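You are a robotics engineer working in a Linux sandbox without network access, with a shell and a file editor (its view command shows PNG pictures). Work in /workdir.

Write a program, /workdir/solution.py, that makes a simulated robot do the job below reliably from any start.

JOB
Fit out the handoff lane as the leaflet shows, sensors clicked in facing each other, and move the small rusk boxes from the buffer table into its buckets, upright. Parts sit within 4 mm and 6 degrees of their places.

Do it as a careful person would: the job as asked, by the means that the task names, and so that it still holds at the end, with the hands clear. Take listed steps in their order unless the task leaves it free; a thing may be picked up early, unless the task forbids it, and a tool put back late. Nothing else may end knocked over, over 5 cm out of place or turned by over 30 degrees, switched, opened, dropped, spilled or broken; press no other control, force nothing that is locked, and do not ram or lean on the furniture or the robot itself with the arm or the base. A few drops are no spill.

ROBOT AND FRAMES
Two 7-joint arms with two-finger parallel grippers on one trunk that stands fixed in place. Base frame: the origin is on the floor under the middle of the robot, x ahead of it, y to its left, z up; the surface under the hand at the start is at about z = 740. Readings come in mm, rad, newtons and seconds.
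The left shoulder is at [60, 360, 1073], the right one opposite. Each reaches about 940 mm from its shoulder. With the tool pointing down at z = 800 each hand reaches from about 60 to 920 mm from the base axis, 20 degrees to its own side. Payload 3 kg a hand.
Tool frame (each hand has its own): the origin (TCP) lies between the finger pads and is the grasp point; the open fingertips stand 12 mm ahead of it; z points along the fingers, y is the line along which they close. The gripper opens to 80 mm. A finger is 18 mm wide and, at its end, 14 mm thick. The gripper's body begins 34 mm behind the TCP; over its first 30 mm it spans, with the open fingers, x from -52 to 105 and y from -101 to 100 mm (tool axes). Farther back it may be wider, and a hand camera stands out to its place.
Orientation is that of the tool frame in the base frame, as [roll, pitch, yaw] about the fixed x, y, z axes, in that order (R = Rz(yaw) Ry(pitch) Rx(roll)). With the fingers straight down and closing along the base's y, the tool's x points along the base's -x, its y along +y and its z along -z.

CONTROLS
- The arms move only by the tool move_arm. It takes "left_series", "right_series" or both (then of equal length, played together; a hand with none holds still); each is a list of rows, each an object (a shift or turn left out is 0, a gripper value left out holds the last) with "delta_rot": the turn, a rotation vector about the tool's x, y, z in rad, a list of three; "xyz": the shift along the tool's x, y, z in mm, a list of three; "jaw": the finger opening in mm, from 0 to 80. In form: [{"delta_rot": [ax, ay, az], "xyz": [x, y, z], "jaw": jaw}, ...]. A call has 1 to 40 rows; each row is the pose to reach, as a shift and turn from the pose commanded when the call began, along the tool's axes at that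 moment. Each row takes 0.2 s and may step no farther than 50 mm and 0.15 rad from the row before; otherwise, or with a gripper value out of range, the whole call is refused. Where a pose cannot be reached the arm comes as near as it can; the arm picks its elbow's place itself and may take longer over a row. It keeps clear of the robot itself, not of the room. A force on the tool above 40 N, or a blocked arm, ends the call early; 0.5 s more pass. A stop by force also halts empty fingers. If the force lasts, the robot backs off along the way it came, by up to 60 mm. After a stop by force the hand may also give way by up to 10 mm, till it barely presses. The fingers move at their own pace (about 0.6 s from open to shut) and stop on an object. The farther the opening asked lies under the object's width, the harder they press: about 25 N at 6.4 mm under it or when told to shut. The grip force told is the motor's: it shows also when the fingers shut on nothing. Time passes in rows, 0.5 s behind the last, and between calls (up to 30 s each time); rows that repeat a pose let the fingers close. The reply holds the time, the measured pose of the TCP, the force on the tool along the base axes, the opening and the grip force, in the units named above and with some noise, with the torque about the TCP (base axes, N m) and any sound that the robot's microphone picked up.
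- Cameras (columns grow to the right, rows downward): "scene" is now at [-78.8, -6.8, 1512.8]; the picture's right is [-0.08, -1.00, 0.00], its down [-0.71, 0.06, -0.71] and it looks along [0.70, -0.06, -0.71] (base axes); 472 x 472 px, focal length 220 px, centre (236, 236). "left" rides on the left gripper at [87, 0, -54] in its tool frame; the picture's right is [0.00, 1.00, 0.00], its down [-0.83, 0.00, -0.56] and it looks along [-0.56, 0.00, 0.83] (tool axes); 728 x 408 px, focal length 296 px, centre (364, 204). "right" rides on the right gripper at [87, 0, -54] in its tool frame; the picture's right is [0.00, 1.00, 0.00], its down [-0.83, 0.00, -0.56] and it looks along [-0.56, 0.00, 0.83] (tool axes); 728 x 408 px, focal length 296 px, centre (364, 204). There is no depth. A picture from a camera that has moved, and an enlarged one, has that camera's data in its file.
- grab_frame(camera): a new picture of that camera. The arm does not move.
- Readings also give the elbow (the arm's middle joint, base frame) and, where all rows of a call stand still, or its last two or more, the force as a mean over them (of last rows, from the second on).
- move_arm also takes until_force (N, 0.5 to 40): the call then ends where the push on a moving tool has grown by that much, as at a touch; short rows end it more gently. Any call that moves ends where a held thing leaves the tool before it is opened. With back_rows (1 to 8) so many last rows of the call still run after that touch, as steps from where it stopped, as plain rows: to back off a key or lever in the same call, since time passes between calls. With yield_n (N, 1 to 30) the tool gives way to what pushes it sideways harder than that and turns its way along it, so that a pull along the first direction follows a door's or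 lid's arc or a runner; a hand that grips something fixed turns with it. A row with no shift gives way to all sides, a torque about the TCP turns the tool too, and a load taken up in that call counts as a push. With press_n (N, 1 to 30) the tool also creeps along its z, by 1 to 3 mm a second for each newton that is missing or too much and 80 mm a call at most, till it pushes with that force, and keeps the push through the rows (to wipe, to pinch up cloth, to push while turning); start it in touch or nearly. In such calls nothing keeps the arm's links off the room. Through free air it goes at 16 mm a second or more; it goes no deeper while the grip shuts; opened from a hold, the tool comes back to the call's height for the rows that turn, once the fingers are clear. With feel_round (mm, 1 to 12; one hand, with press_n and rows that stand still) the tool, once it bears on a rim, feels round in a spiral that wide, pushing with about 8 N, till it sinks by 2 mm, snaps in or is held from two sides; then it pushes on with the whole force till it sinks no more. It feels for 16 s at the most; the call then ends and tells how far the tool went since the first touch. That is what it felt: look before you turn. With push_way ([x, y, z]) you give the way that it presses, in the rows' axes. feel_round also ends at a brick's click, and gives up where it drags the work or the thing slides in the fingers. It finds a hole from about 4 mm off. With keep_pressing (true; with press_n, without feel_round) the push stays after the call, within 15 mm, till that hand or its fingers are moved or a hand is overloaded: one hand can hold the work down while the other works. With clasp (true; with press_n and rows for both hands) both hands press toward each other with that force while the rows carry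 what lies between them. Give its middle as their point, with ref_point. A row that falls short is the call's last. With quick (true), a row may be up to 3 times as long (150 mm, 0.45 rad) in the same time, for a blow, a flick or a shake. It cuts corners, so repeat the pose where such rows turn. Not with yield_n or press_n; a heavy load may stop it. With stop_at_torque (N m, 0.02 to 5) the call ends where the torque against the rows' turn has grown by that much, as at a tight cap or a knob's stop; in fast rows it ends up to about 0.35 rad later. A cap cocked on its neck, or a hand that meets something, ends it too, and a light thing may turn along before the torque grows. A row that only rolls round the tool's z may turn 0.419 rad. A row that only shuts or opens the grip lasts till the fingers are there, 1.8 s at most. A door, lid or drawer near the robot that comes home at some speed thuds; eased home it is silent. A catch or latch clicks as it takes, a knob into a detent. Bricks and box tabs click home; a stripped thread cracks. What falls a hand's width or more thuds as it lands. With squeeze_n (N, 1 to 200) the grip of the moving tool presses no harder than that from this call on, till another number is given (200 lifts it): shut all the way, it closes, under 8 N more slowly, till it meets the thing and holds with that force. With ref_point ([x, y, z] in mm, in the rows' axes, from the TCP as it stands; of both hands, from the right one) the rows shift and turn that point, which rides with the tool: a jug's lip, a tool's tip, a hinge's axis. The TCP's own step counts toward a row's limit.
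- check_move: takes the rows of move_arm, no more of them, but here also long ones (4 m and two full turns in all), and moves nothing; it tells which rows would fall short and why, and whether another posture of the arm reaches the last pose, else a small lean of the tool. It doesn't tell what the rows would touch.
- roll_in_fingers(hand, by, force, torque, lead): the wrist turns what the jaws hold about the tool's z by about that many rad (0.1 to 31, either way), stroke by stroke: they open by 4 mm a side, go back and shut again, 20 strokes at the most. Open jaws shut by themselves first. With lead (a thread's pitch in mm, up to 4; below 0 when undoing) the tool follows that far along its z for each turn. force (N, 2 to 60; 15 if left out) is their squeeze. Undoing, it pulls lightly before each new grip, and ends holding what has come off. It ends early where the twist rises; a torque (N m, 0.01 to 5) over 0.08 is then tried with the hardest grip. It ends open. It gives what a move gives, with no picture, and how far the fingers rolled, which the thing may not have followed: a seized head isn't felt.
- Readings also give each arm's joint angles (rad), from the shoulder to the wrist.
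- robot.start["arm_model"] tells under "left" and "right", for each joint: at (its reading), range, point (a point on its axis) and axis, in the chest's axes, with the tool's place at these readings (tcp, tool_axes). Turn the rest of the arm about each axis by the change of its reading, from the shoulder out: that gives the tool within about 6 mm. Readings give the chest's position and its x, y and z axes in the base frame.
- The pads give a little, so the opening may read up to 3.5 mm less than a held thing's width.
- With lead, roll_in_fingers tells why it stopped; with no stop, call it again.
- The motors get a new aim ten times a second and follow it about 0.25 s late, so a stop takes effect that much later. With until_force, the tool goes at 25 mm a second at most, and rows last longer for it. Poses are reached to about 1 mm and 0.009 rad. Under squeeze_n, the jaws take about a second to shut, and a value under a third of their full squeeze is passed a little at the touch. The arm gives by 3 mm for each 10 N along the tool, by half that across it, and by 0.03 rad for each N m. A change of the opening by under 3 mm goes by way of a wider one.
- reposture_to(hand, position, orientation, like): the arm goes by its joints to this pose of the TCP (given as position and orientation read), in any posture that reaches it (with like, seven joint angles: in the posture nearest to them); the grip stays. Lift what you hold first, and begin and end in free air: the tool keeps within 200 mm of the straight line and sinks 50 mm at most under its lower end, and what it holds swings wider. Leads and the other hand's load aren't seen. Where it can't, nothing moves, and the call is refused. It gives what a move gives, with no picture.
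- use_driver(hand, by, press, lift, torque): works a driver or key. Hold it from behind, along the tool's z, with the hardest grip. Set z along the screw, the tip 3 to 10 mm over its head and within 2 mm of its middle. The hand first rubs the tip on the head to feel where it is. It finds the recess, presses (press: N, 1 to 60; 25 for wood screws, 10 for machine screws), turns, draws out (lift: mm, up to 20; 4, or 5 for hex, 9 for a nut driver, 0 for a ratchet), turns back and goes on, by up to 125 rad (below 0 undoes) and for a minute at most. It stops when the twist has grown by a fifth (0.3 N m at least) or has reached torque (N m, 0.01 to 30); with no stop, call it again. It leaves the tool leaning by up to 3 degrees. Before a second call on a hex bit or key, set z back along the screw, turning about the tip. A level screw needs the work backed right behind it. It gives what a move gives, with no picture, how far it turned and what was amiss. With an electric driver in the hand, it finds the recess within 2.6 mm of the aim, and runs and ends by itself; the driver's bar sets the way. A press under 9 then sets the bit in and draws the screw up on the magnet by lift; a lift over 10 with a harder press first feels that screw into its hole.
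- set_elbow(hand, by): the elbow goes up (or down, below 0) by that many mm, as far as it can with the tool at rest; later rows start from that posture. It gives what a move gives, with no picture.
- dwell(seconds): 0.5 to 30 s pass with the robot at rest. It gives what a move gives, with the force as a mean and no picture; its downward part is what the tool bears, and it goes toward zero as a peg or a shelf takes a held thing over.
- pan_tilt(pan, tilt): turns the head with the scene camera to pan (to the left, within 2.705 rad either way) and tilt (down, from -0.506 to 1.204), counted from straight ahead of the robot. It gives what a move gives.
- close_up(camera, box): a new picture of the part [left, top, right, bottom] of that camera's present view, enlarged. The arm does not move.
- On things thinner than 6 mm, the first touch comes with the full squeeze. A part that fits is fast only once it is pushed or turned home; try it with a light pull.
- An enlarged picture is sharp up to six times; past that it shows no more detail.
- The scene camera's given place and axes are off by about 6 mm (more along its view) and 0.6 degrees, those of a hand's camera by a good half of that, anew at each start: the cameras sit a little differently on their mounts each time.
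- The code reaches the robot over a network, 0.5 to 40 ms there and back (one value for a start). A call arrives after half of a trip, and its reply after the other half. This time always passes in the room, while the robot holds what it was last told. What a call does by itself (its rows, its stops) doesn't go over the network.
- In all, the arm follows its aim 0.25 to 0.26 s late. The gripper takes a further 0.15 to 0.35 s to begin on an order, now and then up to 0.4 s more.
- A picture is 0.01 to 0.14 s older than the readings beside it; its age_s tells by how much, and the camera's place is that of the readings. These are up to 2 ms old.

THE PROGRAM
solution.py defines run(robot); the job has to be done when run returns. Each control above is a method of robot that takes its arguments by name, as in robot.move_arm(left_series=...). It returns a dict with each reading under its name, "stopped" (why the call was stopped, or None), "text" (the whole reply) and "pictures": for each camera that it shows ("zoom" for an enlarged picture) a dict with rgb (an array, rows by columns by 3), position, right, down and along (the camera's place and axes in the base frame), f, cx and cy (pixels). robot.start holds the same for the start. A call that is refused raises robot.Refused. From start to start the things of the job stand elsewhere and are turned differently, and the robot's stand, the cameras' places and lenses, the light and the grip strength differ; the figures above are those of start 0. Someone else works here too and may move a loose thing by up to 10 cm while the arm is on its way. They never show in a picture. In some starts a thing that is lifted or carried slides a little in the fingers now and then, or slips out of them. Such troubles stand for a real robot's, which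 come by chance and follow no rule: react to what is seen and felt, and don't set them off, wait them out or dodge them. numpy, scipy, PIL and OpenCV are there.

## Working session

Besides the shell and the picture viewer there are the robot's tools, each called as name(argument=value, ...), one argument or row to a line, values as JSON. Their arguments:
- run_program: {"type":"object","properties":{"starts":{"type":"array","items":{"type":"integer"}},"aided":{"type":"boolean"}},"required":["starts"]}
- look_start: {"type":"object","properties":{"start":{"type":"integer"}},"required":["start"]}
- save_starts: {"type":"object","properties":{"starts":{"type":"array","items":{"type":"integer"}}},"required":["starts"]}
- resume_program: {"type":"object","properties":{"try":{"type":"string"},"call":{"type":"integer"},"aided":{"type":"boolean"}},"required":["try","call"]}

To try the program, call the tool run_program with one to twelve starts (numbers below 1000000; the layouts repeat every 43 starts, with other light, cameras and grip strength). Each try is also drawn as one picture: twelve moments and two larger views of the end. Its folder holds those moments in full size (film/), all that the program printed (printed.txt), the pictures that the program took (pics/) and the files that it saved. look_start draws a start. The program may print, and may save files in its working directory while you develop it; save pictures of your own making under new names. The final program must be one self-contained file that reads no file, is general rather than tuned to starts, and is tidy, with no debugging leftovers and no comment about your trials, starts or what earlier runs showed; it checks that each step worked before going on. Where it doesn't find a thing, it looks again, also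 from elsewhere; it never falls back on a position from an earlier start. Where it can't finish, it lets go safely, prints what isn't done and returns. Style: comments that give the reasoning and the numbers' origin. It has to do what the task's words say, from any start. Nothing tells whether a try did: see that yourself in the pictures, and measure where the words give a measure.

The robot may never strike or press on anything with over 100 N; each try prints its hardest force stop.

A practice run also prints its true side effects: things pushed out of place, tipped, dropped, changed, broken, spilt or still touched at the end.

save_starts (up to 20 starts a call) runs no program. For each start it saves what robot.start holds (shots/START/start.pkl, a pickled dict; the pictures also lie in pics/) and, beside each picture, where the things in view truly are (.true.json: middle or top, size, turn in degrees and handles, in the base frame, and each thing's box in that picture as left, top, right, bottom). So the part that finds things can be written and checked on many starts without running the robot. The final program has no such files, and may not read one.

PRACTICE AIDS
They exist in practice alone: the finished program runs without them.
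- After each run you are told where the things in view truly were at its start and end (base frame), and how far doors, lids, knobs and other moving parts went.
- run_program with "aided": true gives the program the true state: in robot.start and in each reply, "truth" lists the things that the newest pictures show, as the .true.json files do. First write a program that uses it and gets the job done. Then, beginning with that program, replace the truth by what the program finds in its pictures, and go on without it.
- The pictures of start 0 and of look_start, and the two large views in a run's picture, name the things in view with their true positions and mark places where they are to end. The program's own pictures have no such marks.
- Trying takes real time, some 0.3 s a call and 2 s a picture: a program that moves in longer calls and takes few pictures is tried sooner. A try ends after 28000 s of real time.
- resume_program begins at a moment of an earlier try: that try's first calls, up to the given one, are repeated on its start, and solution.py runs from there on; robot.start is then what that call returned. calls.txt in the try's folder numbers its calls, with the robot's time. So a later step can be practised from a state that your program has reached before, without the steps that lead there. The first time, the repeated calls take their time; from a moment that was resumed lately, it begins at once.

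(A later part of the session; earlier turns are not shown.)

```bash
cd /workdir && cat src/d_arm.py src/e_cell.py
```

```text
# ------------------------------------------------------------------------------- arms

DOWN = pose(turn=Y * np.pi)   # fingers down, closing along y, the camera on the near side
# Link lengths, from robot.start["arm_model"]: shoulder to elbow, elbow to wrist, the wrist's
# offset from the tool's axis and its distance behind the TCP; and the angle by which the
# forearm's axis points below the line from elbow to wrist.
UPPER_ARM, FOREARM, WRIST_OFFSET, WRIST_BACK, FOREARM_KINK = 326.6, 392.8, 88.0, 207.0, 0.212
ROW_SHIFT, ROW_TURN = 45.0, 0.135   # a tenth under what one row may step
LINK = Solids(pose(), (55, 55, 55))   # holds a piece of the forearm
SHUT = 1.5   # empty fingers read 0.3 at most, the thinnest wall 3
AIM_SHIFT, AIM_TURN = 1.0, np.radians(0.5)   # the arm takes its aim in such steps, along the base axes


class Trouble(Exception):
    """A step did not work; the text says how."""


def aimed(position, heading=0.0, pitch=0.0):
    """A tool pose with this heading; a pitch above 0 swings the fingers back from it."""
    return pose(position, np.multiply.outer(heading, Z)) @ DOWN @ pose(
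        turn=np.multiply.outer(pitch, Y))


def lean_of(tools):
    """The angle between the fingers and straight down."""
    return np.arccos(np.clip(-tools[..., 2, 2], -1, 1))


class Arm:
    """One arm with its hand camera. `readings` is the latest reply, shared by both arms."""

    def __init__(self, robot, side, readings):
        self.robot, self.side, self.readings = robot, side, readings
        model = robot.start["arm_model"][side]
        self.shoulder = np.add(robot.start["chest position"], model["point"][0])
        low, high = model["range"][6]
        self.mid_roll = (low + high) / 2 * (1 if side == "left" else -1)   # mirrored joints
        self.max_roll = (high - low) / 2
        # The idle hand waits high up beside its shoulder, and the other arm keeps out of there.
        self.waiting = aimed(self.shoulder + (370, 130 * np.sign(self.shoulder[1]), -10))
        self.others_room = Solids(pose(self.waiting[:3, 3] * (1, -1, 1) + 150 * Z), (130, 150, 200))
        self.lane = pose()      # the lane's frame in this arm's readings
        self.mount = CAMERA     # the camera in the tool frame
        self.load = None        # the part that it holds
        self.held_at = 0.0      # the opening at which it gripped that part

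    @property
    def tool(self):
        turn = Rotation.from_euler("xyz", self.readings[self.side + "_orientation"])
        return inv(self.lane) @ pose(self.readings[self.side + "_position"], turn.as_rotvec())

    @property
    def jaw(self):
        return self.readings[self.side + "_grip_width"]

    @property
    def force(self):
        return np.array(self.readings[self.side + "_contact_force"]) @ self.lane[:3, :3]

    def body(self, jaw=0.0):
        """The hand, at least so wide open, and its load, in the tool frame."""
        load = self.load.kind.solids.moved(self.load.in_hand) if self.load else NOTHING
        return hand(max(jaw, self.jaw)) + load

    def posture(self, tools):
        """Spare reach, wrist bend, wrist roll and points on the forearm (in the base frame) at
        these poses, with the elbow upright.

        The wrist lies off the tool's axis on the forearm's side, and the forearm's direction
        follows from the wrist's place; a few rounds settle the two.
        """
        tools = self.lane @ tools
        along = tools[..., :3, 2]
        flange = tools[..., :3, 3] - WRIST_BACK * along - self.shoulder
        outward = forearm = unit(flange * (1, 1, 0))
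        for _ in range(5):
            offset = unit(forearm - dot(forearm, along)[..., None] * along)
            wrist = flange - WRIST_OFFSET * offset
            span = norm(wrist, axis=-1)
            cosine = (span ** 2 + FOREARM ** 2 - UPPER_ARM ** 2) / (2 * span * FOREARM)
            dip = np.arccos(np.clip(cosine, -1, 1)) + FOREARM_KINK - np.arcsin(wrist[..., 2] / span)
            forearm = unit(wrist * (1, 1, 0)) * np.cos(dip)[..., None] - Z * np.sin(dip)[..., None]
        bend = np.arccos(dot(forearm, along)) * (dot(offset, outward) > 0.2)
        ahead = -tools[..., :3, 0]
        roll = np.arctan2(dot(np.cross(ahead, offset), along), dot(offset, ahead))
        spare = np.minimum(UPPER_ARM + FOREARM - span, span - 230)   # 230: the elbow's stop
        links = self.shoulder + wrist - np.multiply.outer((0, 100, 200), forearm)
        return spare, bend, wrapped(roll, self.mid_roll), links

    def strain(self, tools, ease=1.0):
        """A cost for each pose: infinite near the end of reach, a straight wrist or the
        wrist's stops, and growing toward them; infinite too where the forearm would come near
        the machine or the other hand. A smaller `ease` narrows those margins."""
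        spare, bend, roll, links = self.posture(tools)
        room = LINK.gaps_at(pose(links), MACHINE.moved(self.lane) + self.others_room).min(0)
        slack = self.max_roll - abs(roll - self.mid_roll)
        cost = ramp(spare, 30, 0) + ramp(bend, 0.7, 0.3) + ramp(slack, 0.6, 0.2) + abs(roll) / 20
        margin = np.minimum.reduce([spare / 6, bend / 0.35, slack / 0.25, room / 15])
        return np.where(margin > ease, cost, np.inf)

    def coordinates(self, tool):
        """Position, heading and lean, with the heading counted the way the wrist can turn."""
        turn = tool @ inv(DOWN)
        heading = np.arctan2(turn[1, 0] - turn[0, 1], turn[0, 0] + turn[1, 1])
        lean = turn_of(pose(turn=-Z * heading) @ turn)
        outward = tool[:3, 3] - apply(inv(self.lane), self.shoulder)
        expected = np.arctan2(outward[1], outward[0]) + self.posture(tool)[2]
        return np.r_[tool[:3, 3], wrapped(heading, expected), lean[:2]]

    def path(self, start, end, step=ROW_SHIFT):
        """Rows from one pose to another, with a soft start and stop.

        Heading and lean change apart, so a part that is upright at both ends stays so.
        """
        start, end = self.coordinates(start), self.coordinates(end)
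        way = end - start
        count = int(np.ceil(max(norm(way[:3]) / step, (abs(way[3]) + norm(way[4:])) / ROW_TURN)))
        steps = np.r_[0.3, 0.7, np.ones(count - 2), 0.7, 0.3] if count > 1 else np.ones(2)
        rows = start + np.outer(np.cumsum(steps) / steps.sum(), way)
        leans = np.c_[rows[:, 4:], np.zeros(len(rows))]
        return pose(rows[:, :3], np.outer(rows[:, 3], Z)) @ pose(turn=leans) @ DOWN

    def play(self, tools, jaw=None, **options):
        """Moves through these poses; tells whether that went through without a stop.

        The rows count from the measured pose, so each call takes out the last one's error.
        """
        for first in range(0, len(tools), 40):
            start = self.tool
            steps = inv(start) @ np.array(tools[first:first + 40])
            rows = [{"xyz": step[:3, 3].tolist(), "delta_rot": turn_of(step).tolist()}
                    for step in steps]
            if jaw is not None:
                rows[0]["jaw"] = float(np.clip(jaw, 0, 80))
            self.readings.update(self.robot.move_arm(**{self.side + "_series": rows}, **options))
            if self.load and self.jaw < SHUT:
                # The fingers take a while to shut, so it fell some way back along the path.
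                part, back = self.load, (start - self.tool)[:3, 3]
                part.pose = pose(unit(back) * min(norm(back) / 2, 100)) @ self.tool @ part.in_hand
                self.load, part.in_hand, part.lost = None, None, True
                raise Trouble("the %s has slipped out" % part.kind.name)
            if self.readings["stopped"]:
                return False
        return True

    def move(self, tool, jaw=None, settle=0):
        """Moves to a pose, and rests there for `settle` rows: the wrist creeps for a moment."""
        return self.play([*self.path(self.tool, tool), *[tool] * settle], jaw)

    def grip(self, jaw):
        """Opens or shuts the fingers on the spot; such a row lasts till they are there."""
        return self.play([self.tool], jaw)

    def shift(self, by, step, force):
        """Goes straight by this vector in rows of `step`, until a push of `force` at most."""
        shares = np.linspace(0, 1, int(norm(by) / step) + 2)[1:]
        return self.play(pose(np.outer(shares, by)) @ self.tool, until_force=force)

    def press(self, force, **options):
        """Presses straight down with this force."""
        tool = self.tool
        self.play([tool] * 6, press_n=force, push_way=(-tool[2, :3]).tolist(), **options)

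    def trim(self, tool, point):
        """Corrects the pose by whole steps of the aim, so that this point of the tool frame
        comes as near as it can to where `tool` puts it. Finer corrections only dither."""
        def whole(error, step):
            return np.fix(error / step + 0.4 * np.sign(error)) * step

        for _ in range(3):
            now, wanted = self.lane @ self.tool, self.lane @ tool
            turn = whole(turn_of(wanted @ inv(now)), AIM_TURN)
            turned = pose(now[:3, 3], turn) @ pose(-now[:3, 3]) @ now
            shift = whole(apply(wanted, point) - apply(turned, point), AIM_SHIFT)
            if not turn.any() and not shift[:2].any():
                break
            self.play([inv(self.lane) @ pose(shift) @ turned] * 3)

    def view(self, points=None):
        """A picture from the hand camera, enlarged about these points if any are given."""
        tool = self.tool
        camera = tool @ self.mount
        if points is None:
            picture = self.robot.grab_frame(camera=self.side)["pictures"][self.side]
        else:
            lens = View(self.robot.start["pictures"][self.side], camera)
            pixels = np.clip(lens.pixels(points), 0, lens.size)
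            # A sixth of the picture is the most that stays sharp; the rest is margin.
            half = lens.size / 2 * np.clip(((np.ptp(pixels, axis=0) + 30) / lens.size).max(), 0.2, 1)
            middle = np.clip((pixels.min(0) + pixels.max(0)) / 2, half, lens.size - half)
            box = np.round(np.r_[middle - half, middle + half]).astype(int).tolist()
            picture = self.robot.close_up(camera=self.side, box=box)["pictures"]["zoom"]
        return View(picture, camera, fingers(self.jaw).moved(tool))


# ------------------------------------------------------------ getting about and looking

TRAVEL_GAP = 14.0     # kept from everything while travelling; the arm tracks to about 3 mm
CAMERA_TILT = 0.597   # between the hand camera's axis and the fingers
# Someone may have moved any loose part, so the hands travel above the tallest that can be
# there; while one is unaccounted for, above a box standing in a bucket.
LOOSE_ROOM = Solids.spanning((*BENCH_AREA, 0, BENCH + 63), (*BUFFER_AREA, 0, BELT + 75))
LOST_ROOM = Solids.spanning((*BENCH_AREA, 0, BELT + 85))


def clear_height(body, at, obstacles, gap, least=0.0):
    """By how much a body must be raised from a pose to pass so far over what stands on the
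    bench. The machine and the leaflet, which end above 1005, are passed by the side."""
    heights = least + np.arange(0, 240, 2.0)
    clear = body.gaps_at(raised(at, heights), obstacles.ending(0, 1005), gap + 1) > gap
    return heights[clear.argmax()]


class Part:
    def __init__(self, kind):
        self.kind = kind
        # Where it was last known to be; at first, the middle of where such parts are laid out.
        self.pose = pose((0, 320 if kind in BOXES.values() else -320, BENCH))
        self.lost = True
        self.in_hand = None   # its pose in the tool frame while it is held
        self.place = None     # the place that it fills

    @property
    def solids(self):
        return self.kind.solids.moved(self.pose)

    @property
    def middle(self):
        return apply(self.pose, self.kind.middle)

    @property
    def loose(self):
        return not self.lost and not self.place and self.in_hand is None


class Cell:
    """The two arms and what is known of the bench: moving without touching, and looking."""

    def __init__(self, robot):
        self.robot = robot
        readings = dict(robot.start)
        self.left, self.right = self.arms = [Arm(robot, side, readings) for side in ("left", "right")]
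        self.parts = []
        self.parked = set()
        self.searches = 0
        # Until the leaflet is measured, all the room behind the loose parts counts as taken.
        self.stand = Solids.spanning((0, 200, -300, 450, 0, 312)).moved(pose((190, -533, BENCH)) @ SHEET)

    def known(self, *but):
        """The fixtures and all parts that lie in known places."""
        return sum((part.solids for part in self.parts
                    if part not in but and not part.lost and part.in_hand is None), FIXTURES + self.stand)

    def obstacles(self):
        unsure = not self.parts or any(part.lost for part in self.parts)
        return self.known() + (LOST_ROOM if unsure else LOOSE_ROOM)

    def hover(self, body, tool, least=0.0):
        """The lowest pose above this one, by `least` or more, from which a body can travel."""
        return raised(tool, clear_height(body, tool, self.obstacles(), TRAVEL_GAP, least))

    def route(self, arm, goal, body):
        """Waypoints of a free way to a tool pose, or None; low ways come first."""
        def drawn_back(tool):
            return pose(X * min(0, -120 - tool[0, 3])) @ tool

        def straightened(tool):
            return aimed(drawn_back(tool)[:3, 3], arm.coordinates(tool)[3])

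        def free(waypoints):
            tools = np.vstack([start[None]] + [arm.path(a, b, 12) for a, b in
                                               zip([start] + waypoints, waypoints)])
            if np.isinf(arm.strain(tools[1:], ease=0.4)).any():
                return False
            # The ends may be tighter than TRAVEL_GAP; the gap must open on leaving them.
            gaps = body.gaps_at(tools, obstacles, TRAVEL_GAP)
            steps = norm(np.diff(tools[:, :2, 3], axis=0), axis=1) + 100 * norm(
                np.diff(tools[:, :3, 0], axis=0), axis=1)
            opening = 0.15 * np.r_[0, np.cumsum(steps)]
            need = np.minimum(gaps[0] + opening, gaps[-1] + opening[-1] - opening)
            return np.all(gaps > np.minimum(need, TRAVEL_GAP) - 1)

        start, obstacles = self.hover(body, arm.tool), self.obstacles()
        rise = [start] if start[2, 3] > arm.tool[2, 3] + 3 else []
        if free([goal]):
            return rise + [goal]
        for detour, lift in itertools.product((None, drawn_back, straightened), (0, 20, 45, 75, 110, 160)):
            height = max(start[2, 3], goal[2, 3]) + lift
            up, over = (raised(tool, height - tool[2, 3]) for tool in (start, goal))
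            waypoints = [up] + ([detour(up), detour(over)] if detour else []) + [over, goal]
            waypoints = [b for a, b in zip([start] + waypoints, waypoints) if abs(a - b).max() > 1e-3]
            if waypoints and free(waypoints):
                return rise * (waypoints[0] is not up) + waypoints
        return None

    def steer(self, arm, goal, jaw=None):
        """Takes a hand, with what it holds, round the obstacles to a pose."""
        waypoints = self.route(arm, goal, arm.body(jaw or 0))
        if waypoints is None:
            raise Trouble("no free way for the %s hand" % arm.side)
        for waypoint in waypoints:
            if not arm.move(waypoint, jaw, settle=2 * (waypoint is waypoints[-1])):
                raise Trouble("the %s arm stopped: %s" % (arm.side, arm.readings["stopped"]))
        if norm((inv(goal) @ arm.tool)[:3, 3]) > 10:
            raise Trouble("the %s hand fell short" % arm.side)

    def park(self, arm):
        if arm not in self.parked:
            self.steer(arm, inv(arm.lane) @ arm.waiting)
            self.parked.add(arm)

    def travel(self, arm, goal, jaw=None):
        """Takes a hand to a pose, after the other one has made way."""
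        self.park(self.left if arm is self.right else self.right)
        self.parked.discard(arm)
        self.steer(arm, goal, jaw)

    def look(self, target, distance, heading=0.0, slope=0.3, arms=None):
        """Brings a camera to look at the target, as near as can be to the wished distance,
        heading and slope (from straight down). Returns its arm."""
        turns, slopes, scales = np.array(list(itertools.product(
            np.linspace(-2, 2, 17), np.linspace(0, 0.75, 6), (1, 1.25, 1.6, 2.2)))).T
        tools = aimed(target, heading + turns, CAMERA_TILT - slope - slopes)
        tools[:, :3, 3] -= tools[:, :3, :3] @ CAMERA[:3, 3]
        tools[:, :3, 3] -= (tools @ CAMERA)[:, :3, 2] * distance * scales[:, None]
        costs = abs(turns) + 2 * slopes + 2 * (scales - 1)
        costs[hand(80).gaps_at(tools, self.obstacles()) < 20] = np.inf
        arms = arms or self.arms
        costs = np.array([costs + arm.strain(tools, ease=1.5) + (arm in self.parked) for arm in arms])
        if np.isinf(costs.min()):
            raise Trouble("no camera can get a view")
        which, index = np.unravel_index(costs.argmin(), costs.shape)
        self.travel(arms[which], tools[index], jaw=80)
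        return arms[which]
```

```bash
cd /workdir && cat src/f_survey.py
```

```text
# ------------------------------------------------- the lane, the leaflet and the parts

# How well a fit must be borne out: real parts give 0.43 to 0.76, look-alikes up to 0.31.
EVIDENT = 0.37
# How far a resting part may be from a guess at it: shifts, then turns.
RESTING = (2.0, 2.0, 0.7, 0.004, 0.004, 0.04)
TUMBLED = (1.5, 1.5, 1.5, 0.03, 0.03, 0.03)
FLOORS = ((BENCH_AREA, BENCH), (BUFFER_AREA, BELT), (HOLDER_AREA, HOLDER_FLOOR))
SEARCH_SPOTS = list(itertools.product((-230, 50), (-480, -220, 40, 320)))   # they cover the bench


def find_lane(cell):
    """Places the lane to about 20 mm, from its blue-grey belt in the head camera."""
    picture = cell.robot.start["pictures"]["scene"]
    for pan, tilt in ((0, 0.8), (0.3, 0.65), (-0.3, 0.9), (0, 0.6)):
        camera = pose(picture["position"])
        camera[:3, :3] = np.transpose([picture[axis] for axis in ("right", "down", "along")])
        for score, at in rectangles([View(picture, camera)], (400, 1000, -400, 400), BELT,
                                    (310, 138), "belt", 8, 1):
            if score > 0.4:   # the belt gives 0.5 to 0.8
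                for arm in cell.arms:
                    arm.lane = pose((*at[:2, 3], 0), Z * wrapped(2 * turn_of(at)[2]) / 2)
                return
        for arm in cell.arms:   # up and aside, in case a hand hides the belt
            arm.move(arm.waiting)
        cell.robot.pan_tilt(pan=pan, tilt=tilt)
        picture = cell.robot.grab_frame(camera="scene")["pictures"]["scene"]
    raise Trouble("the lane is not in sight")


def find_sockets(cell, arm):
    """Places the lane to about 3 mm, from the two black socket holes in a hand camera."""
    for distance, heading in ((280, 0), (240, 0.4), (330, -0.4)):
        view = cell.look((-40, 0, BELT), distance, heading, arms=[arm]).view()
        holes = [at[:3, 3] for x, y in SOCKETS for score, at in rectangles(
            [view], (x - 40, x + 40, y - 40, y + 40), SOCKET_Z, (17, 10.8), "black", 1, 1) if score > 0.6]
        if len(holes) == 2 and abs(norm(holes[0] - holes[1]) - 2 * SOCKET_Y) < 15:
            dx, dy, _ = holes[0] - holes[1]
            arm.lane = (arm.lane @ pose(np.mean(holes, 0), Z * np.arctan2(-dx, dy))
                        @ pose((-SOCKET_X, 0, -SOCKET_Z)))
            return
    raise Trouble("the %s camera does not find the sockets" % arm.side)


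def calibrate(cell, arm):
    """Measures the lane's pose and the camera's mount together, to some 0.2 mm.

    The parts have only about 0.5 mm of play, while the mount is off by several. Views of the
    sockets from three sides tell the one from the other; views of each socket in turn, with
    the hand held alike, fix the lane's turn.
    """
    side = np.sign(arm.shoulder[1])
    near, far = ((SOCKET_X, way * SOCKET_Y, SOCKET_Z) for way in (side, -side))
    wide, enlarged = [], []
    for sockets, distance, heading, slope in (
            ([near, far], 180, 0, 0.3), ([far], 180, 0, 0.9), ([near], 180, 0, 0.9),
            ([near], 150, 1.2 * side, 0.5), ([near], 150, -1.5 * side, 0.5), ([far], 150, -1.5 * side, 0.5)):
        cell.look(np.mean(sockets, 0), distance, heading, slope, [arm])
        wide.append((arm.view(), arm.tool))
        enlarged += [(arm.view(CORNERS * (20, 20, 0) + socket), arm.tool) for socket in sockets]

    def frames(change):
        lane, mount = pose(change[:3], Z * change[3]), arm.mount @ pose(change[4:7], change[7:])
        return [inv(tool @ mount) @ lane for tool in tools]

    change = np.zeros(10)
    spread = np.array([4, 4, 0.3, 0.02, 4, 4, 5, 0.008, 0.008, 0.008])
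    for narrowing, shots, model in ((1, wide, LANE_EDGES), (0.3, wide + enlarged, LANE_EDGES),
                                    (0.2, enlarged, SOCKET_EDGES)):
        views, tools = zip(*shots)
        for view, frame in zip(views, frames(change)):
            view.camera = inv(frame)
        edges = [model[view.shows(model[:, 0], FIXTURES)] for view in views]
        views, tools, edges = zip(*(shot for shot in zip(views, tools, edges) if len(shot[2]) > 5))
        change, agreement = align(views, edges, frames, change, narrowing * spread)
    if agreement.mean() < 0.55:   # a true fit gives about 0.7
        raise Trouble("the %s camera's views of the lane do not agree" % arm.side)
    arm.lane = arm.lane @ pose(change[:3], Z * change[3])
    arm.mount = arm.mount @ pose(change[4:7], change[7:])


def find_leaflet(view):
    """The leaflet's pose, or None: first by the colours of its plan, then by its ruling."""
    boxes = sum(view.colour(colour) for colour in BOXES)
    lightness = view.rgb.min(2)
    paper = ramp(lightness / np.percentile(lightness, 95), 0.5, 0.7)
    x, y, turn = np.reshape(np.meshgrid(
        np.arange(150, 340, 4), np.arange(-700, -380, 2), np.arange(-0.2, 0.21, 0.04)), (3, -1))
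    tries = pose(np.c_[x, y, np.full(len(x), BENCH)], np.outer(turn, Z))
    scores = 1.0
    for layer, points in ((boxes, on_plan(ROWS, (-50, -30, 0, 30, 50))),
                          (1 - boxes, on_plan((78, 0, -78), (-BOX_PITCH, 0, BOX_PITCH))),
                          (view.colour("green"), on_plan(range(-120, 121, 30), (RAIL_Y, -RAIL_Y))),
                          (paper, on_plan(range(-60, 121, 30), (125, -125)))):
        pixels = np.clip(view.pixels(apply(tries, points)).round(), 0, view.size - 1).astype(int)
        scores = scores * (layer * view.clear())[pixels[..., 1], pixels[..., 0]].mean(1)
    if scores.max() < 0.4:   # the plan gives about 0.8, the other panels under 0.15
        return None

    def placed(change):
        return tries[scores.argmax()] @ pose((*change[:2], 0), Z * change[2])

    change = np.zeros(3)
    for narrowing in (1, 0.25):
        edges = SHEET_EDGES[view.shows(apply(placed(change) @ SHEET, SHEET_EDGES[:, 0]), FIXTURES)]
        change, _ = align([view], [edges], lambda change: [inv(view.camera) @ placed(change) @ SHEET],
                          change, narrowing * np.array([4, 3, 0.05]))
    return placed(change)


def read_leaflet(cell):
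    """The boxes' colours, row by row from the machine end and from left to right, and the
    sensors from left to right, as the leaflet's plan shows them."""
    def share(colour, x, y):
        points = apply(leaflet, on_plan(x + np.linspace(-10, 10, 5), y + np.linspace(-8, 8, 5)))
        return sample(view.colour(colour), view.pixels(points)[None]).mean()

    for y, distance, heading in ((-400, 330, 0), (-500, 380, 0), (-450, 330, -0.4), (-330, 400, 0)):
        arm = cell.look((305, y, 860), distance, heading, 0.9, [cell.right])
        leaflet = find_leaflet(arm.view())
        if leaflet is None:
            continue
        view = arm.view(apply(leaflet, on_plan((-160, 160), (-150, 150))))
        shares = np.array([[[share(colour, x, y) for colour in BOXES]
                            for y in (BOX_PITCH, 0, -BOX_PITCH)] for x in ROWS])
        orange = [share("orange", *socket) for socket in SOCKETS]
        if shares.max(2).min() > 0.6 and np.ptp(orange) > 0.25:
            cell.stand = STAND.moved(leaflet)
            pattern = [[list(BOXES.values())[index] for index in row] for row in shares.argmax(2)]
            return pattern, (EYE, REFLECTOR) if orange[1] > orange[0] else (REFLECTOR, EYE)
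    raise Trouble("the leaflet cannot be read")


def within(point, area):
    return area[0] < point[0] < area[1] and area[2] < point[1] < area[3]


def is_free(cell, kind, at):
    """Whether a part could be there without cutting into anything known."""
    return kind.solids.gaps_at(at, cell.known(), 1) > -4


def upright_fits(cell, kind, views, area):
    """Fits of a kind to each rectangle in the area that could be its top or a mark on its top."""
    fits = []
    for (bounds, floor), (colour, span) in itertools.product(FLOORS, kind.patches):
        span = np.reshape(span, (3, 2))
        size, top = np.ptp(span[:2], axis=1), np.r_[span[:2].mean(1), span[2, 1]]
        common = np.c_[np.maximum(area[::2], bounds[::2]), np.minimum(area[1::2], bounds[1::2])]
        if colour == "print" or min(size) < 5 or np.any(np.diff(common) < 1):
            continue
        for _, at in rectangles(views, common.ravel(), floor + top[2], size, colour, count=8):
            for turn in (0, np.pi) if len(kind.twins) == 1 else (0,):
                guess = at @ pose(turn=Z * turn) @ pose(-top)
                if is_free(cell, kind, guess):
                    fits.append(fit(kind, guess, views, RESTING, cell.known()))
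    return fits


def fits_any_way(cell, kind, guesses, views, *but):
    """Fits to these guesses at how a part's core lies, with each end of it as the top."""
    return [fit(kind, guess @ flip, views, TUMBLED, cell.known(*but)) for guess in guesses for flip in kind.flips]


def adopt(cell, kind, fits):
    """Takes the best of these fits for lost parts of that kind, and returns those parts."""
    found = []
    for at, evidence, _ in sorted(fits, key=lambda found: -found.weight):
        wanted = [part for part in cell.parts if part.lost and part.kind is kind]
        if wanted and evidence > EVIDENT and is_free(cell, kind, at):
            found.append(min(wanted, key=lambda part: norm(part.middle - at[:3, 3])))
            found[-1].pose, found[-1].lost = at, False
    return found


def lost_kinds(cell):
    return list(dict.fromkeys(part.kind for part in cell.parts if part.lost))


def examine(cell, part):
    """Looks at a part closely, from two sides a quarter turn apart: from afar a sensor's front
    and back look alike, and a tilt is unsure."""
    corners = part.solids.corners().reshape(-1, 3)
    views = [cell.look(part.middle, 220, heading, 0.5).view(corners) for heading in (-0.8, 0.8)]
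    best = max(fits_any_way(cell, part.kind, [part.pose], views, part), key=lambda found: found.weight)
    part.pose, part.lost = best.pose, best.evidence < EVIDENT


def review(cell, views, parts):
    """Measures anew those of these parts that the views show well. One that is no longer there
    counts as lost, and one that has left its place as loose."""
    for part in parts:
        if part.lost:
            continue
        others, points = cell.known(part), apply(part.pose, part.kind.paint[part.kind.colour][0])
        showing = [view for view in views if view.shows(points, others)[
            ~part.solids.hide(view.eye, points, -0.4)].mean() > (0.35 if part.place else 0.5)]
        if showing:
            at, evidence, _ = fit(part.kind, part.pose, showing, RESTING, others)
            if evidence < EVIDENT:
                part.lost, part.place = True, None
            elif not (part.place and part.place.holds(at)):
                part.pose, part.place = at, None


def map_parts(cell):
    """Finds the lane's parts on the bench beside it and the boxes on the buffer table."""
    for kinds, area, spots in (
            ((BUCKET, RAIL, EYE, REFLECTOR), (-330, 260, -660, 30),
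             ((80, -230, 0), (100, -480, 0), (-180, -470, 0), (-200, -150, 0))),
            (BOXES.values(), BUFFER_AREA, ((-80, 320, 0), (80, 320, 0), (0, 320, -1.5)))):
        views = [cell.look((x, y, 800), 270, heading).view() for x, y, heading in spots]
        for part in [part for kind in kinds for part in adopt(cell, kind, upright_fits(cell, kind, views, area))]:
            if part.kind in (EYE, REFLECTOR):
                examine(cell, part)


def search_round(cell, x, y, twist):
    """Looks round a point, from five sides, for parts that were moved or have fallen.

    What has fallen may hide other parts or may have knocked them over, so the search comes
    both before and after the check of those.
    """
    def pick_out():
        for kind in lost_kinds(cell):
            fits = [fit(kind, part.pose, views, 2 * np.array(RESTING), cell.known())
                    for part in cell.parts if part.lost and part.kind is kind]
            fits += upright_fits(cell, kind, views, area)
            guesses = tumbled(kind, views, strange_edges(views, cell.known()), cell.known())
            yield from adopt(cell, kind, fits + fits_any_way(cell, kind, guesses, views))

    area = (x - 200, x + 200, y - 200, y + 200)
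    views = [cell.look((x, y, 800), 270, heading + twist, slope).view()
             for heading, slope in ((0, 0), (-0.5, 0.5), (-1.6, 0.4), (0.5, 0.5), (1.6, 0.4))]
    found = list(pick_out())
    others = [part for part in cell.parts if not part.lost and part not in found and within(part.middle, area)]
    review(cell, views, others)
    if any(part.lost for part in others):
        found += pick_out()
    for part in found:
        examine(cell, part)


def search(cell):
    """Looks for lost parts, first where they were last and then ever farther away."""
    cell.searches += 1
    twist = 0.4 * np.sin(2 * cell.searches)   # a repeated search looks from other sides
    visited = []
    while any(part.lost for part in cell.parts):
        last = [part.middle[:2] for part in cell.parts if part.lost]
        spots = [spot for spot in last + sorted(SEARCH_SPOTS, key=lambda spot: norm(spot - last[0]))
                 if all(norm(np.subtract(spot, other)) > 70 for other in visited)]
        if not spots:
            return
        visited.append(spots[0])
        search_round(cell, *spots[0], twist)
```

```bash
cd /workdir && cat src/g_plan.py src/h_handle.py src/i_job.py
```

```text
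# --------------------------------------------------------------------------- planning

MAX_LEAN = 1.2     # farther from upright the wrist comes too near the bench
LEAST_GAP = 1.5    # between the hand's model, which is on the ample side, and anything else
SPARE_SPOTS = ((-290, 70), (-290, 220), (-370, -60), (-380, 330))   # bench that both arms reach

Move = namedtuple("Move", "cost arm part grip goal")


class Place:
    """Where a part of some kind belongs.

    lead_in: the offset at which it goes in, to slide home once it is under the rim
    """

    def __init__(self, name, kind, at, lead_in=(0, 0, 0)):
        self.name, self.kind, self.pose, self.lead_in = name, kind, at, np.array(lead_in, float)
        self.clicks = kind in (EYE, REFLECTOR)
        self.goals = at @ kind.twins

    def nearest_goal(self, at):
        return self.goals[norm(turn_of(inv(self.goals) @ at), axis=1).argmin()]

    def holds(self, at):
        """Whether a part at this pose is in place: within three quarters of the job's 4 mm and
        6 degrees, which leaves the rest for the error of measuring."""
        off = inv(self.nearest_goal(at)) @ at
        return (norm(apply(off, self.kind.middle) - self.kind.middle) < 3
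                and norm(turn_of(off)) < np.radians(4.5))


def places_for(pattern, sensors):
    """All places, in the order of the leaflet's steps: buckets, rails, sensors, boxes from the
    machine end on."""
    places = [Place("bucket %d" % row, BUCKET, pose((x, 0, BELT))) for row, x in enumerate(ROWS, 1)]
    places += [Place(side + " rail", RAIL, pose((0, way * RAIL_Y, RAIL_Z)))
               for side, way in (("left", 1), ("right", -1))]
    places += [Place(kind.name, kind, pose((x, y, SOCKET_Z - TENON), Z * -np.sign(y) * np.pi / 2))
               for kind, (x, y) in zip(sensors, SOCKETS)]
    # Three boxes leave 3 mm of a bucket free. The outer two go in first and slide up to the
    # walls, so that all of it is left for the middle one.
    for row, (x, kinds) in enumerate(zip(ROWS, pattern), 1):
        for side, way in (("right", -1), ("left", 1), ("middle", 0)):
            places.append(Place("%s box of row %d" % (side, row), kinds[1 - way],
                                pose((x, way * 41.5, BELT + BUCKET_FLOOR)), (0, -2 * way, 0)))
    return places


def way_out(tools):
    """The steepest way up along the pads, by which the fingers come to a part and leave it."""
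    across = tools[..., :3, 1]
    return unit(Z - across * across[..., 2:])


def tool_costs(arms, tools, widths, obstacles):
    """What speaks against each arm (rows) taking or leaving a part at each tool pose.

    Little on the bench overhangs, so the way straight up from a free pose is free as well.
    """
    leans = lean_of(tools)
    costs = np.full((len(arms), len(tools)), np.inf)
    some = (leans < MAX_LEAN) & (abs(tools[:, 2, 1]) < 0.6)
    costs[:, some] = [arm.strain(tools[some]) + (leans[some] / 0.7) ** 2 for arm in arms]
    for width in np.unique(widths):
        some = (widths == width) & np.isfinite(costs).any(0)
        gaps = hand(width + OPENING).gaps_at(tools[some], obstacles, 12)
        slanted = (abs(tools[some, 2, 1]) > 0.05) & (gaps > LEAST_GAP)
        for back in (15, 30, 45):
            ways = pose(back * way_out(tools[some][slanted])) @ tools[some][slanted]
            gaps[slanted] = np.minimum(gaps[slanted], hand(width + OPENING).gaps_at(ways, obstacles, 12))
        costs[:, some] += np.where(gaps > LEAST_GAP, 3 * ramp(gaps, 12, LEAST_GAP) ** 2, np.inf)
    return costs


def grip_costs(cell, part, at, wanted=slice(None)):
    """The costs of the wanted grips for each arm, with the part at this pose."""
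    kind = part.kind
    costs = np.full((len(cell.arms), len(kind.grips)), np.inf)
    costs[:, wanted] = tool_costs(cell.arms, at @ kind.grips[wanted], kind.widths[wanted], cell.known(part))
    return costs


def taking_costs(cell, part, wanted=slice(None)):
    """The costs of taking a part where it lies; one that lies under another has to wait."""
    costs = grip_costs(cell, part, part.pose, wanted)
    lifted = part.kind.solids.moved(raised(part.pose, np.array([12, 25, 50])))
    if any(other.loose and other is not part and lifted.gaps(other.solids, 1).min() < -4 for other in cell.parts):
        return costs + np.inf
    return costs


def best_move(cell, part, goals, taking, leaving):
    """The cheapest grip and goal, given the grips' costs at the part and at each goal."""
    costs = part.kind.costs + taking + leaving
    goal, arm, grip = np.unravel_index(costs.argmin(), costs.shape)
    return Move(costs.min(), cell.arms[arm], part, grip, goals[goal])


def spare_poses(cell, part, rests):
    """Poses on the first spare spot that has room for the part, turned any way."""
    turns = pose(turn=np.outer(np.arange(8) * np.pi / 4, Z))
    for x, y in SPARE_SPOTS:
        poses = (pose((x, y, BENCH)) @ turns[:, None] @ np.array(rests)).reshape(-1, 4, 4)
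        roomy = part.kind.solids.gaps_at(poses, cell.known(part).ending(BENCH + 1, np.inf), 45) > 40
        if roomy.mean() > 0.4:
            return poses[roomy]
    raise Trouble("no room to set the %s down" % part.kind.name)


def falls_for(kind):
    """Heights above its place at which a part may be let go. Between two others the last box
    of the row at the machine leaves no room for the fingers; it slides down the last bit."""
    return (0, 13, 16, 19, 22) if kind in BOXES.values() else (0,)


def plan(cell, place):
    """The next move toward filling a place. It goes there directly if one grip serves at both
    ends; else to a spare spot, for the other hand or another grip; else it clears the way."""
    parts = [part for part in cell.parts if part.kind is place.kind and part.loose]
    if not parts:
        raise Trouble("no %s to be found" % place.kind.name)
    # One that has fallen onto the lane comes first, before more is built round it.
    parts = [part for part in parts if within(part.middle, LANE_AREA)] or parts
    for part in cell.parts:
        in_the_way = part.loose and part.solids.gaps_at(
            pose(), place.kind.solids.moved(raised(place.pose, np.arange(0, 100, 20))), 2) < 0
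        if in_the_way and part in parts:
            parts = [part]
        elif in_the_way:
            return setting_aside(cell, part)
    goals, leaving = [], []
    for fall in falls_for(place.kind):
        if fall == 0 or np.isinf(np.min(leaving[:len(place.kind.twins)])):
            goals += list(place.goals)
            leaving += [grip_costs(cell, parts[0], goal) + fall / 6 for goal in raised(place.goals, fall)]
    leaving = np.array(leaving)
    useful = np.isfinite(leaving).any((0, 1))
    move = min((best_move(cell, part, goals, taking_costs(cell, part, useful), leaving)
                for part in parts), key=lambda move: move.cost)
    if np.isfinite(move.cost):
        return move

    taking = [taking_costs(cell, part) for part in parts]
    part, taking = min(zip(parts, taking), key=lambda pair: pair[1].min())
    if np.isfinite(taking.min()):
        for rests in (part.kind.rests[:1], part.kind.rests):
            spots = spare_poses(cell, part, rests)
            there = np.array([grip_costs(cell, part, spot) for spot in spots])
            onward = leaving.min(0)   # for each grip, the cost from leaving a spot to the end
            for _ in range(2):
                rest = (there + part.kind.costs + onward).min((1, 2))[:, None, None]
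                move = best_move(cell, part, spots, taking, there + rest)
                if np.isfinite(move.cost):
                    return move
                onward = (there + rest).min(0)
    neighbours = [other for other in cell.parts if other is not part and other.loose]
    for other in sorted(neighbours, key=lambda other: other.solids.gaps(part.solids, 200).min())[:4]:
        move = setting_aside(cell, other)
        if np.isfinite(move.cost):
            return move
    raise Trouble("no grip takes the %s to its place" % place.kind.name)


def setting_aside(cell, part):
    """The best move of a part to a spare spot."""
    spots = spare_poses(cell, part, part.kind.rests[:1])
    taking = taking_costs(cell, part)
    there = [grip_costs(cell, part, spot, np.isfinite(taking).any(0)) for spot in spots]
    return best_move(cell, part, spots, taking, np.array(there))


# ------------------------------------------------------------------ taking and setting

TOUCH = 5.0   # a push that tells a touch: ten times the force reading's noise
GIVE = 0.5    # mm by which arm and pads together give for each newton
# How far a part may have slid in the fingers, in the tool frame; the pads keep it from
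# shifting across them and from turning about any other axis than their own.
IN_HAND = np.array([3.0, 0.7, 3.0, 0.015, 0.08, 0.015])
# Where a part is tried again after it met a rim: by the play of a box between two others.
RETRIES = 1.5 * np.array([0 * X, Y, -Y, X, -X])


def best_opening(cell, part, tool, width):
    """The opening that leaves the fingers as far from the part as from its neighbours."""
    jaws = np.minimum(width + np.arange(OPENING, 26, 2), 80)
    room = [min(hand(jaw).gaps_at(tool, cell.known(part)), (jaw - width) / 2) for jaw in jaws]
    return jaws[np.argmax(room)], max(room)


def take(cell, move):
    """Looks at a part from just above, as it may have been moved, then grips and lifts it."""
    arm, part = move.arm, move.part
    grip, width = part.kind.grips[move.grip], part.kind.widths[move.grip]
    tool = part.pose @ grip
    cell.travel(arm, cell.hover(hand(80), tool, 55), jaw=80)
    near = [other for other in cell.parts if other.loose and other.solids.gaps(hand(80).moved(tool), 90).min() < 90]
    review(cell, [arm.view()], near)
    if any(other.lost for other in near):
        raise Trouble("a part is not where it was")
    tool = part.pose @ grip
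    jaw, room = best_opening(cell, part, tool, width)
    if room < LEAST_GAP / 2:
        raise Trouble("no room for the fingers at the %s" % part.kind.name)
    way = way_out(tool)
    arm.move(pose(way / way[2] * clear_height(hand(80), tool, cell.known(), 6, least=30)) @ tool, jaw, settle=2)
    part.lost = True
    if not arm.shift((tool - arm.tool)[:3, 3], 4, TOUCH):
        raise Trouble("the fingers met something on the way to the %s" % part.kind.name)
    arm.grip(0)
    if not max(width - 5, SHUT) < arm.jaw < width + 2.5:   # the pads give by up to 3.5 mm
        arm.grip(jaw)
        raise Trouble("the fingers did not close on the %s" % part.kind.name)
    arm.load, arm.held_at = part, arm.jaw
    part.in_hand, part.lost = inv(arm.tool) @ part.pose, False
    if not arm.shift(20 * Z, 5, 3 * TOUCH):
        raise Trouble("the %s does not come up" % part.kind.name)


def measure_load(cell, arm):
    """Measures how the part sits in the fingers."""
    part, kind, tool = arm.load, arm.load.kind, arm.tool
    view = arm.view(kind.solids.moved(tool @ part.in_hand).corners().reshape(-1, 3))
    # A carton gives under the pads: while held it is only as wide as their opening.
    across = abs(part.in_hand[1, :3]).round() * (kind in BOXES.values())
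    scale = 1 + across * (arm.jaw / (2 * kind.core.halves[0]) - 1)
    fits = [fit(kind, tool @ part.in_hand, [view], IN_HAND * (wider, 1, wider, 1, wider, 1), cell.known(),
                tool, scale) for wider in (1, 3)]
    at, evidence, _ = fits[int(fits[1].evidence > fits[0].evidence + 0.05)]
    if evidence < EVIDENT:
        raise Trouble("the %s is not in the fingers as it was" % kind.name)
    part.in_hand = inv(tool) @ at


def height_over(arm, goal):
    return (arm.tool @ arm.load.in_hand)[2, 3] - goal[2, 3]


def least_fall(cell, arm, goal):
    """How far above the goal the load must be let go, as it now sits in the fingers."""
    falls = np.arange(max(falls_for(arm.load.kind)) + 1)
    tools = raised(goal, falls) @ inv(arm.load.in_hand)
    gaps = hand(arm.held_at + OPENING).gaps_at(tools, cell.known(), LEAST_GAP)
    if gaps.max() < 0 or np.isinf(arm.strain(tools[:1], ease=0.4)[0]):
        raise Trouble("the %s has slid too far in the fingers" % arm.load.kind.name)
    return falls[np.argmax(gaps >= gaps.max() - 0.5)]


def line_up(cell, arm, goal, offset):
    """Brings the load over a pose, measures it there, and lines it up at this offset, so low
    that it would just clear the rims if it were 5 mm off. Returns where it is to be let go."""
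    part = arm.load
    ample = Solids(part.kind.solids.poses, part.kind.solids.halves + (5, 5, 0))
    entry = pose(offset) @ raised(goal, clear_height(ample, goal, cell.known(), 1.5))
    cell.travel(arm, cell.hover(arm.body(), entry @ inv(part.in_hand)))
    measure_load(cell, arm)
    end = raised(goal, least_fall(cell, arm, goal))
    if not arm.move(entry @ inv(part.in_hand), settle=2):
        raise Trouble("the %s arm stopped: %s" % (arm.side, arm.readings["stopped"]))
    arm.trim(entry @ inv(part.in_hand), part.in_hand[:3, 3])
    return end


def click_in(arm, goal):
    """Presses a sensor home, harder each time, until a light pull no longer lifts it."""
    for force in (10, 20, 30):
        arm.press(force)
        arm.shift((GIVE * force + 4) * Z, 0.6, 3)
        if height_over(arm, goal) < 2:
            break


def let_go(cell, arm):
    """Opens the fingers and takes them straight up."""
    part, tool = arm.load, arm.tool
    part.pose = tool @ part.in_hand
    jaw, _ = best_opening(cell, part, tool, arm.held_at)
    arm.load = part.in_hand = None
    arm.grip(jaw)
    arm.shift(12 * Z, 3, 3 * TOUCH)
    arm.move(cell.hover(hand(80), tool, 55))
    arm.move(arm.tool, jaw=80, settle=2)


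def set_down(cell, arm, goal, place=None):
    """Brings the part in the hand to a pose, under a force guard, and lets go."""
    kind = arm.load.kind
    lead_in = place.lead_in if place else np.zeros(3)
    on_pins = place is not None and kind not in BOXES.values()
    for retry in RETRIES:
        end = line_up(cell, arm, goal, lead_in + retry)
        # Slowly over the rim and at the end, as a stop takes effect 0.25 s late. Under the rim
        # it slides home, and by a quarter more, so that a box is sure to reach its wall.
        height = height_over(arm, end)
        depths = np.r_[np.arange(1.5, min(height - 1, 7), 1.5), np.arange(9, height - 2, 3.5),
                       height + np.array([-1, 0, 1])]
        slides = np.outer(ramp(depths, 8, 20), 1.25 * lead_in)
        arm.play(pose(-slides - np.outer(depths, Z)) @ arm.tool, until_force=2 * TOUCH)
        if on_pins and height_over(arm, end) > 1.5:
            arm.press(2 * TOUCH, feel_round=3)
        if place and place.clicks and height_over(arm, end) < TENON / 2:
            click_in(arm, goal)
        if height_over(arm, end) < 2.5:
            return let_go(cell, arm)
        arm.shift((height - height_over(arm, end) + 2 * TOUCH * GIVE) * Z, 3, 4 * TOUCH)
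    for other in cell.parts:   # what stands next to the place has to be measured again
        if other.place and other.kind in BOXES.values() and kind.solids.gaps_at(goal, other.solids) < 5:
            other.lost, other.place = True, None
    raise Trouble("the %s does not go in" % kind.name)


def check(cell, arm, part, goal):
    """Looks at a part that was just let go."""
    at, evidence, _ = fit(part.kind, goal, [arm.view()], (1.5, 1.5, 1.5, 0.015, 0.015, 0.02), cell.known(part))
    if evidence < EVIDENT:
        part.lost = True
        raise Trouble("the %s is not where it was let go" % part.kind.name)
    part.pose = at


def empty_hand(cell, arm):
    """After a setback: puts the load on a spare spot by feel."""
    part = arm.load
    up = (arm.tool @ part.in_hand)[2, :3]
    rest = max(part.kind.rests, key=lambda rest: rest[2, :3] @ up)
    tools = spare_poses(cell, part, [rest]) @ inv(part.in_hand)
    tool = tools[tool_costs([arm], tools, np.full(len(tools), arm.held_at), cell.known())[0].argmin()]
    cell.travel(arm, cell.hover(arm.body(), tool))
    arm.shift((tool[2, 3] - arm.tool[2, 3] - 15) * Z, 3, TOUCH)
    let_go(cell, arm)
    part.lost = True


# ----------------------------------------------------------------------------- the job

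def is_filled(cell, place):
    """Whether a part is known to fill the place. A loose one that sits in it is taken to,
    unless it is an outer box that leaves the middle one too little room."""
    for part in cell.parts:
        if (part.loose and part.kind is place.kind and place.holds(part.pose)
                and (part.pose - place.pose)[:3, 3] @ unit(place.lead_in) < 1.3):
            part.place, part.pose = place, place.nearest_goal(part.pose)
    return any(part.place is place for part in cell.parts)


def advance(cell, place):
    """Makes one move toward filling a place."""
    move = plan(cell, place)
    take(cell, move)
    set_down(cell, move.arm, move.goal, place if place.holds(move.goal) else None)
    check(cell, move.arm, move.part, move.goal)


def recover(cell):
    """Empties the hands after a setback and looks for the parts that went astray."""
    for arm in cell.arms:
        if arm.load:
            empty_hand(cell, arm)
    search(cell)


def inspect(cell):
    """Looks over the lane from both sides and measures all that is in it again."""
    views = [cell.look((x, 0, 830), 230, heading).view()
             for x, heading in ((-70, 0), (60, 0), (0, 1.4), (0, -1.4))]
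    review(cell, views, cell.parts)


def prepare(cell):
    """Finds the lane, reads the leaflet and maps the parts; returns the places to fill."""
    find_lane(cell)
    for arm in cell.arms:
        find_sockets(cell, arm)
        calibrate(cell, arm)
    places = places_for(*read_leaflet(cell))
    cell.parts = [Part(place.kind) for place in places]
    map_parts(cell)
    return places


def work(cell, places):
    """Fills the first open place, again and again, until an inspection finds none open."""
    tries = Counter()
    upset, inspected = True, False
    while True:
        try:
            if upset:
                tries["recovery"] += 1
                recover(cell)
            place = next((place for place in places if not is_filled(cell, place)), None)
            if place is None and inspected:
                return
            tries[place] += 1
            if place is None:
                inspect(cell)
            else:
                advance(cell, place)
            upset, inspected = any(part.lost for part in cell.parts) and place is None, place is None
        except Trouble as trouble:
            print("Setback:", trouble)
            upset, inspected = True, False
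        if tries["recovery"] > 25 or max(count for what, count in tries.items() if what != "recovery") > 10:
            raise Trouble("too many setbacks")


def run(robot):
    cell, places = Cell(robot), None
    try:
        places = prepare(cell)
        work(cell, places)
    except (Trouble, robot.Refused) as trouble:
        print("Giving up:", trouble)
    for arm in cell.arms:
        try:
            if arm.load:
                empty_hand(cell, arm)
            cell.park(arm)
        except (Trouble, robot.Refused) as trouble:
            print("The %s hand is not clear: %s" % (arm.side, trouble))
    undone = [place.name for place in places if not is_filled(cell, place)] if places else ["all of it"]
    print("Not done: " + ", ".join(undone) if undone else "The lane is fitted out and filled.")
```

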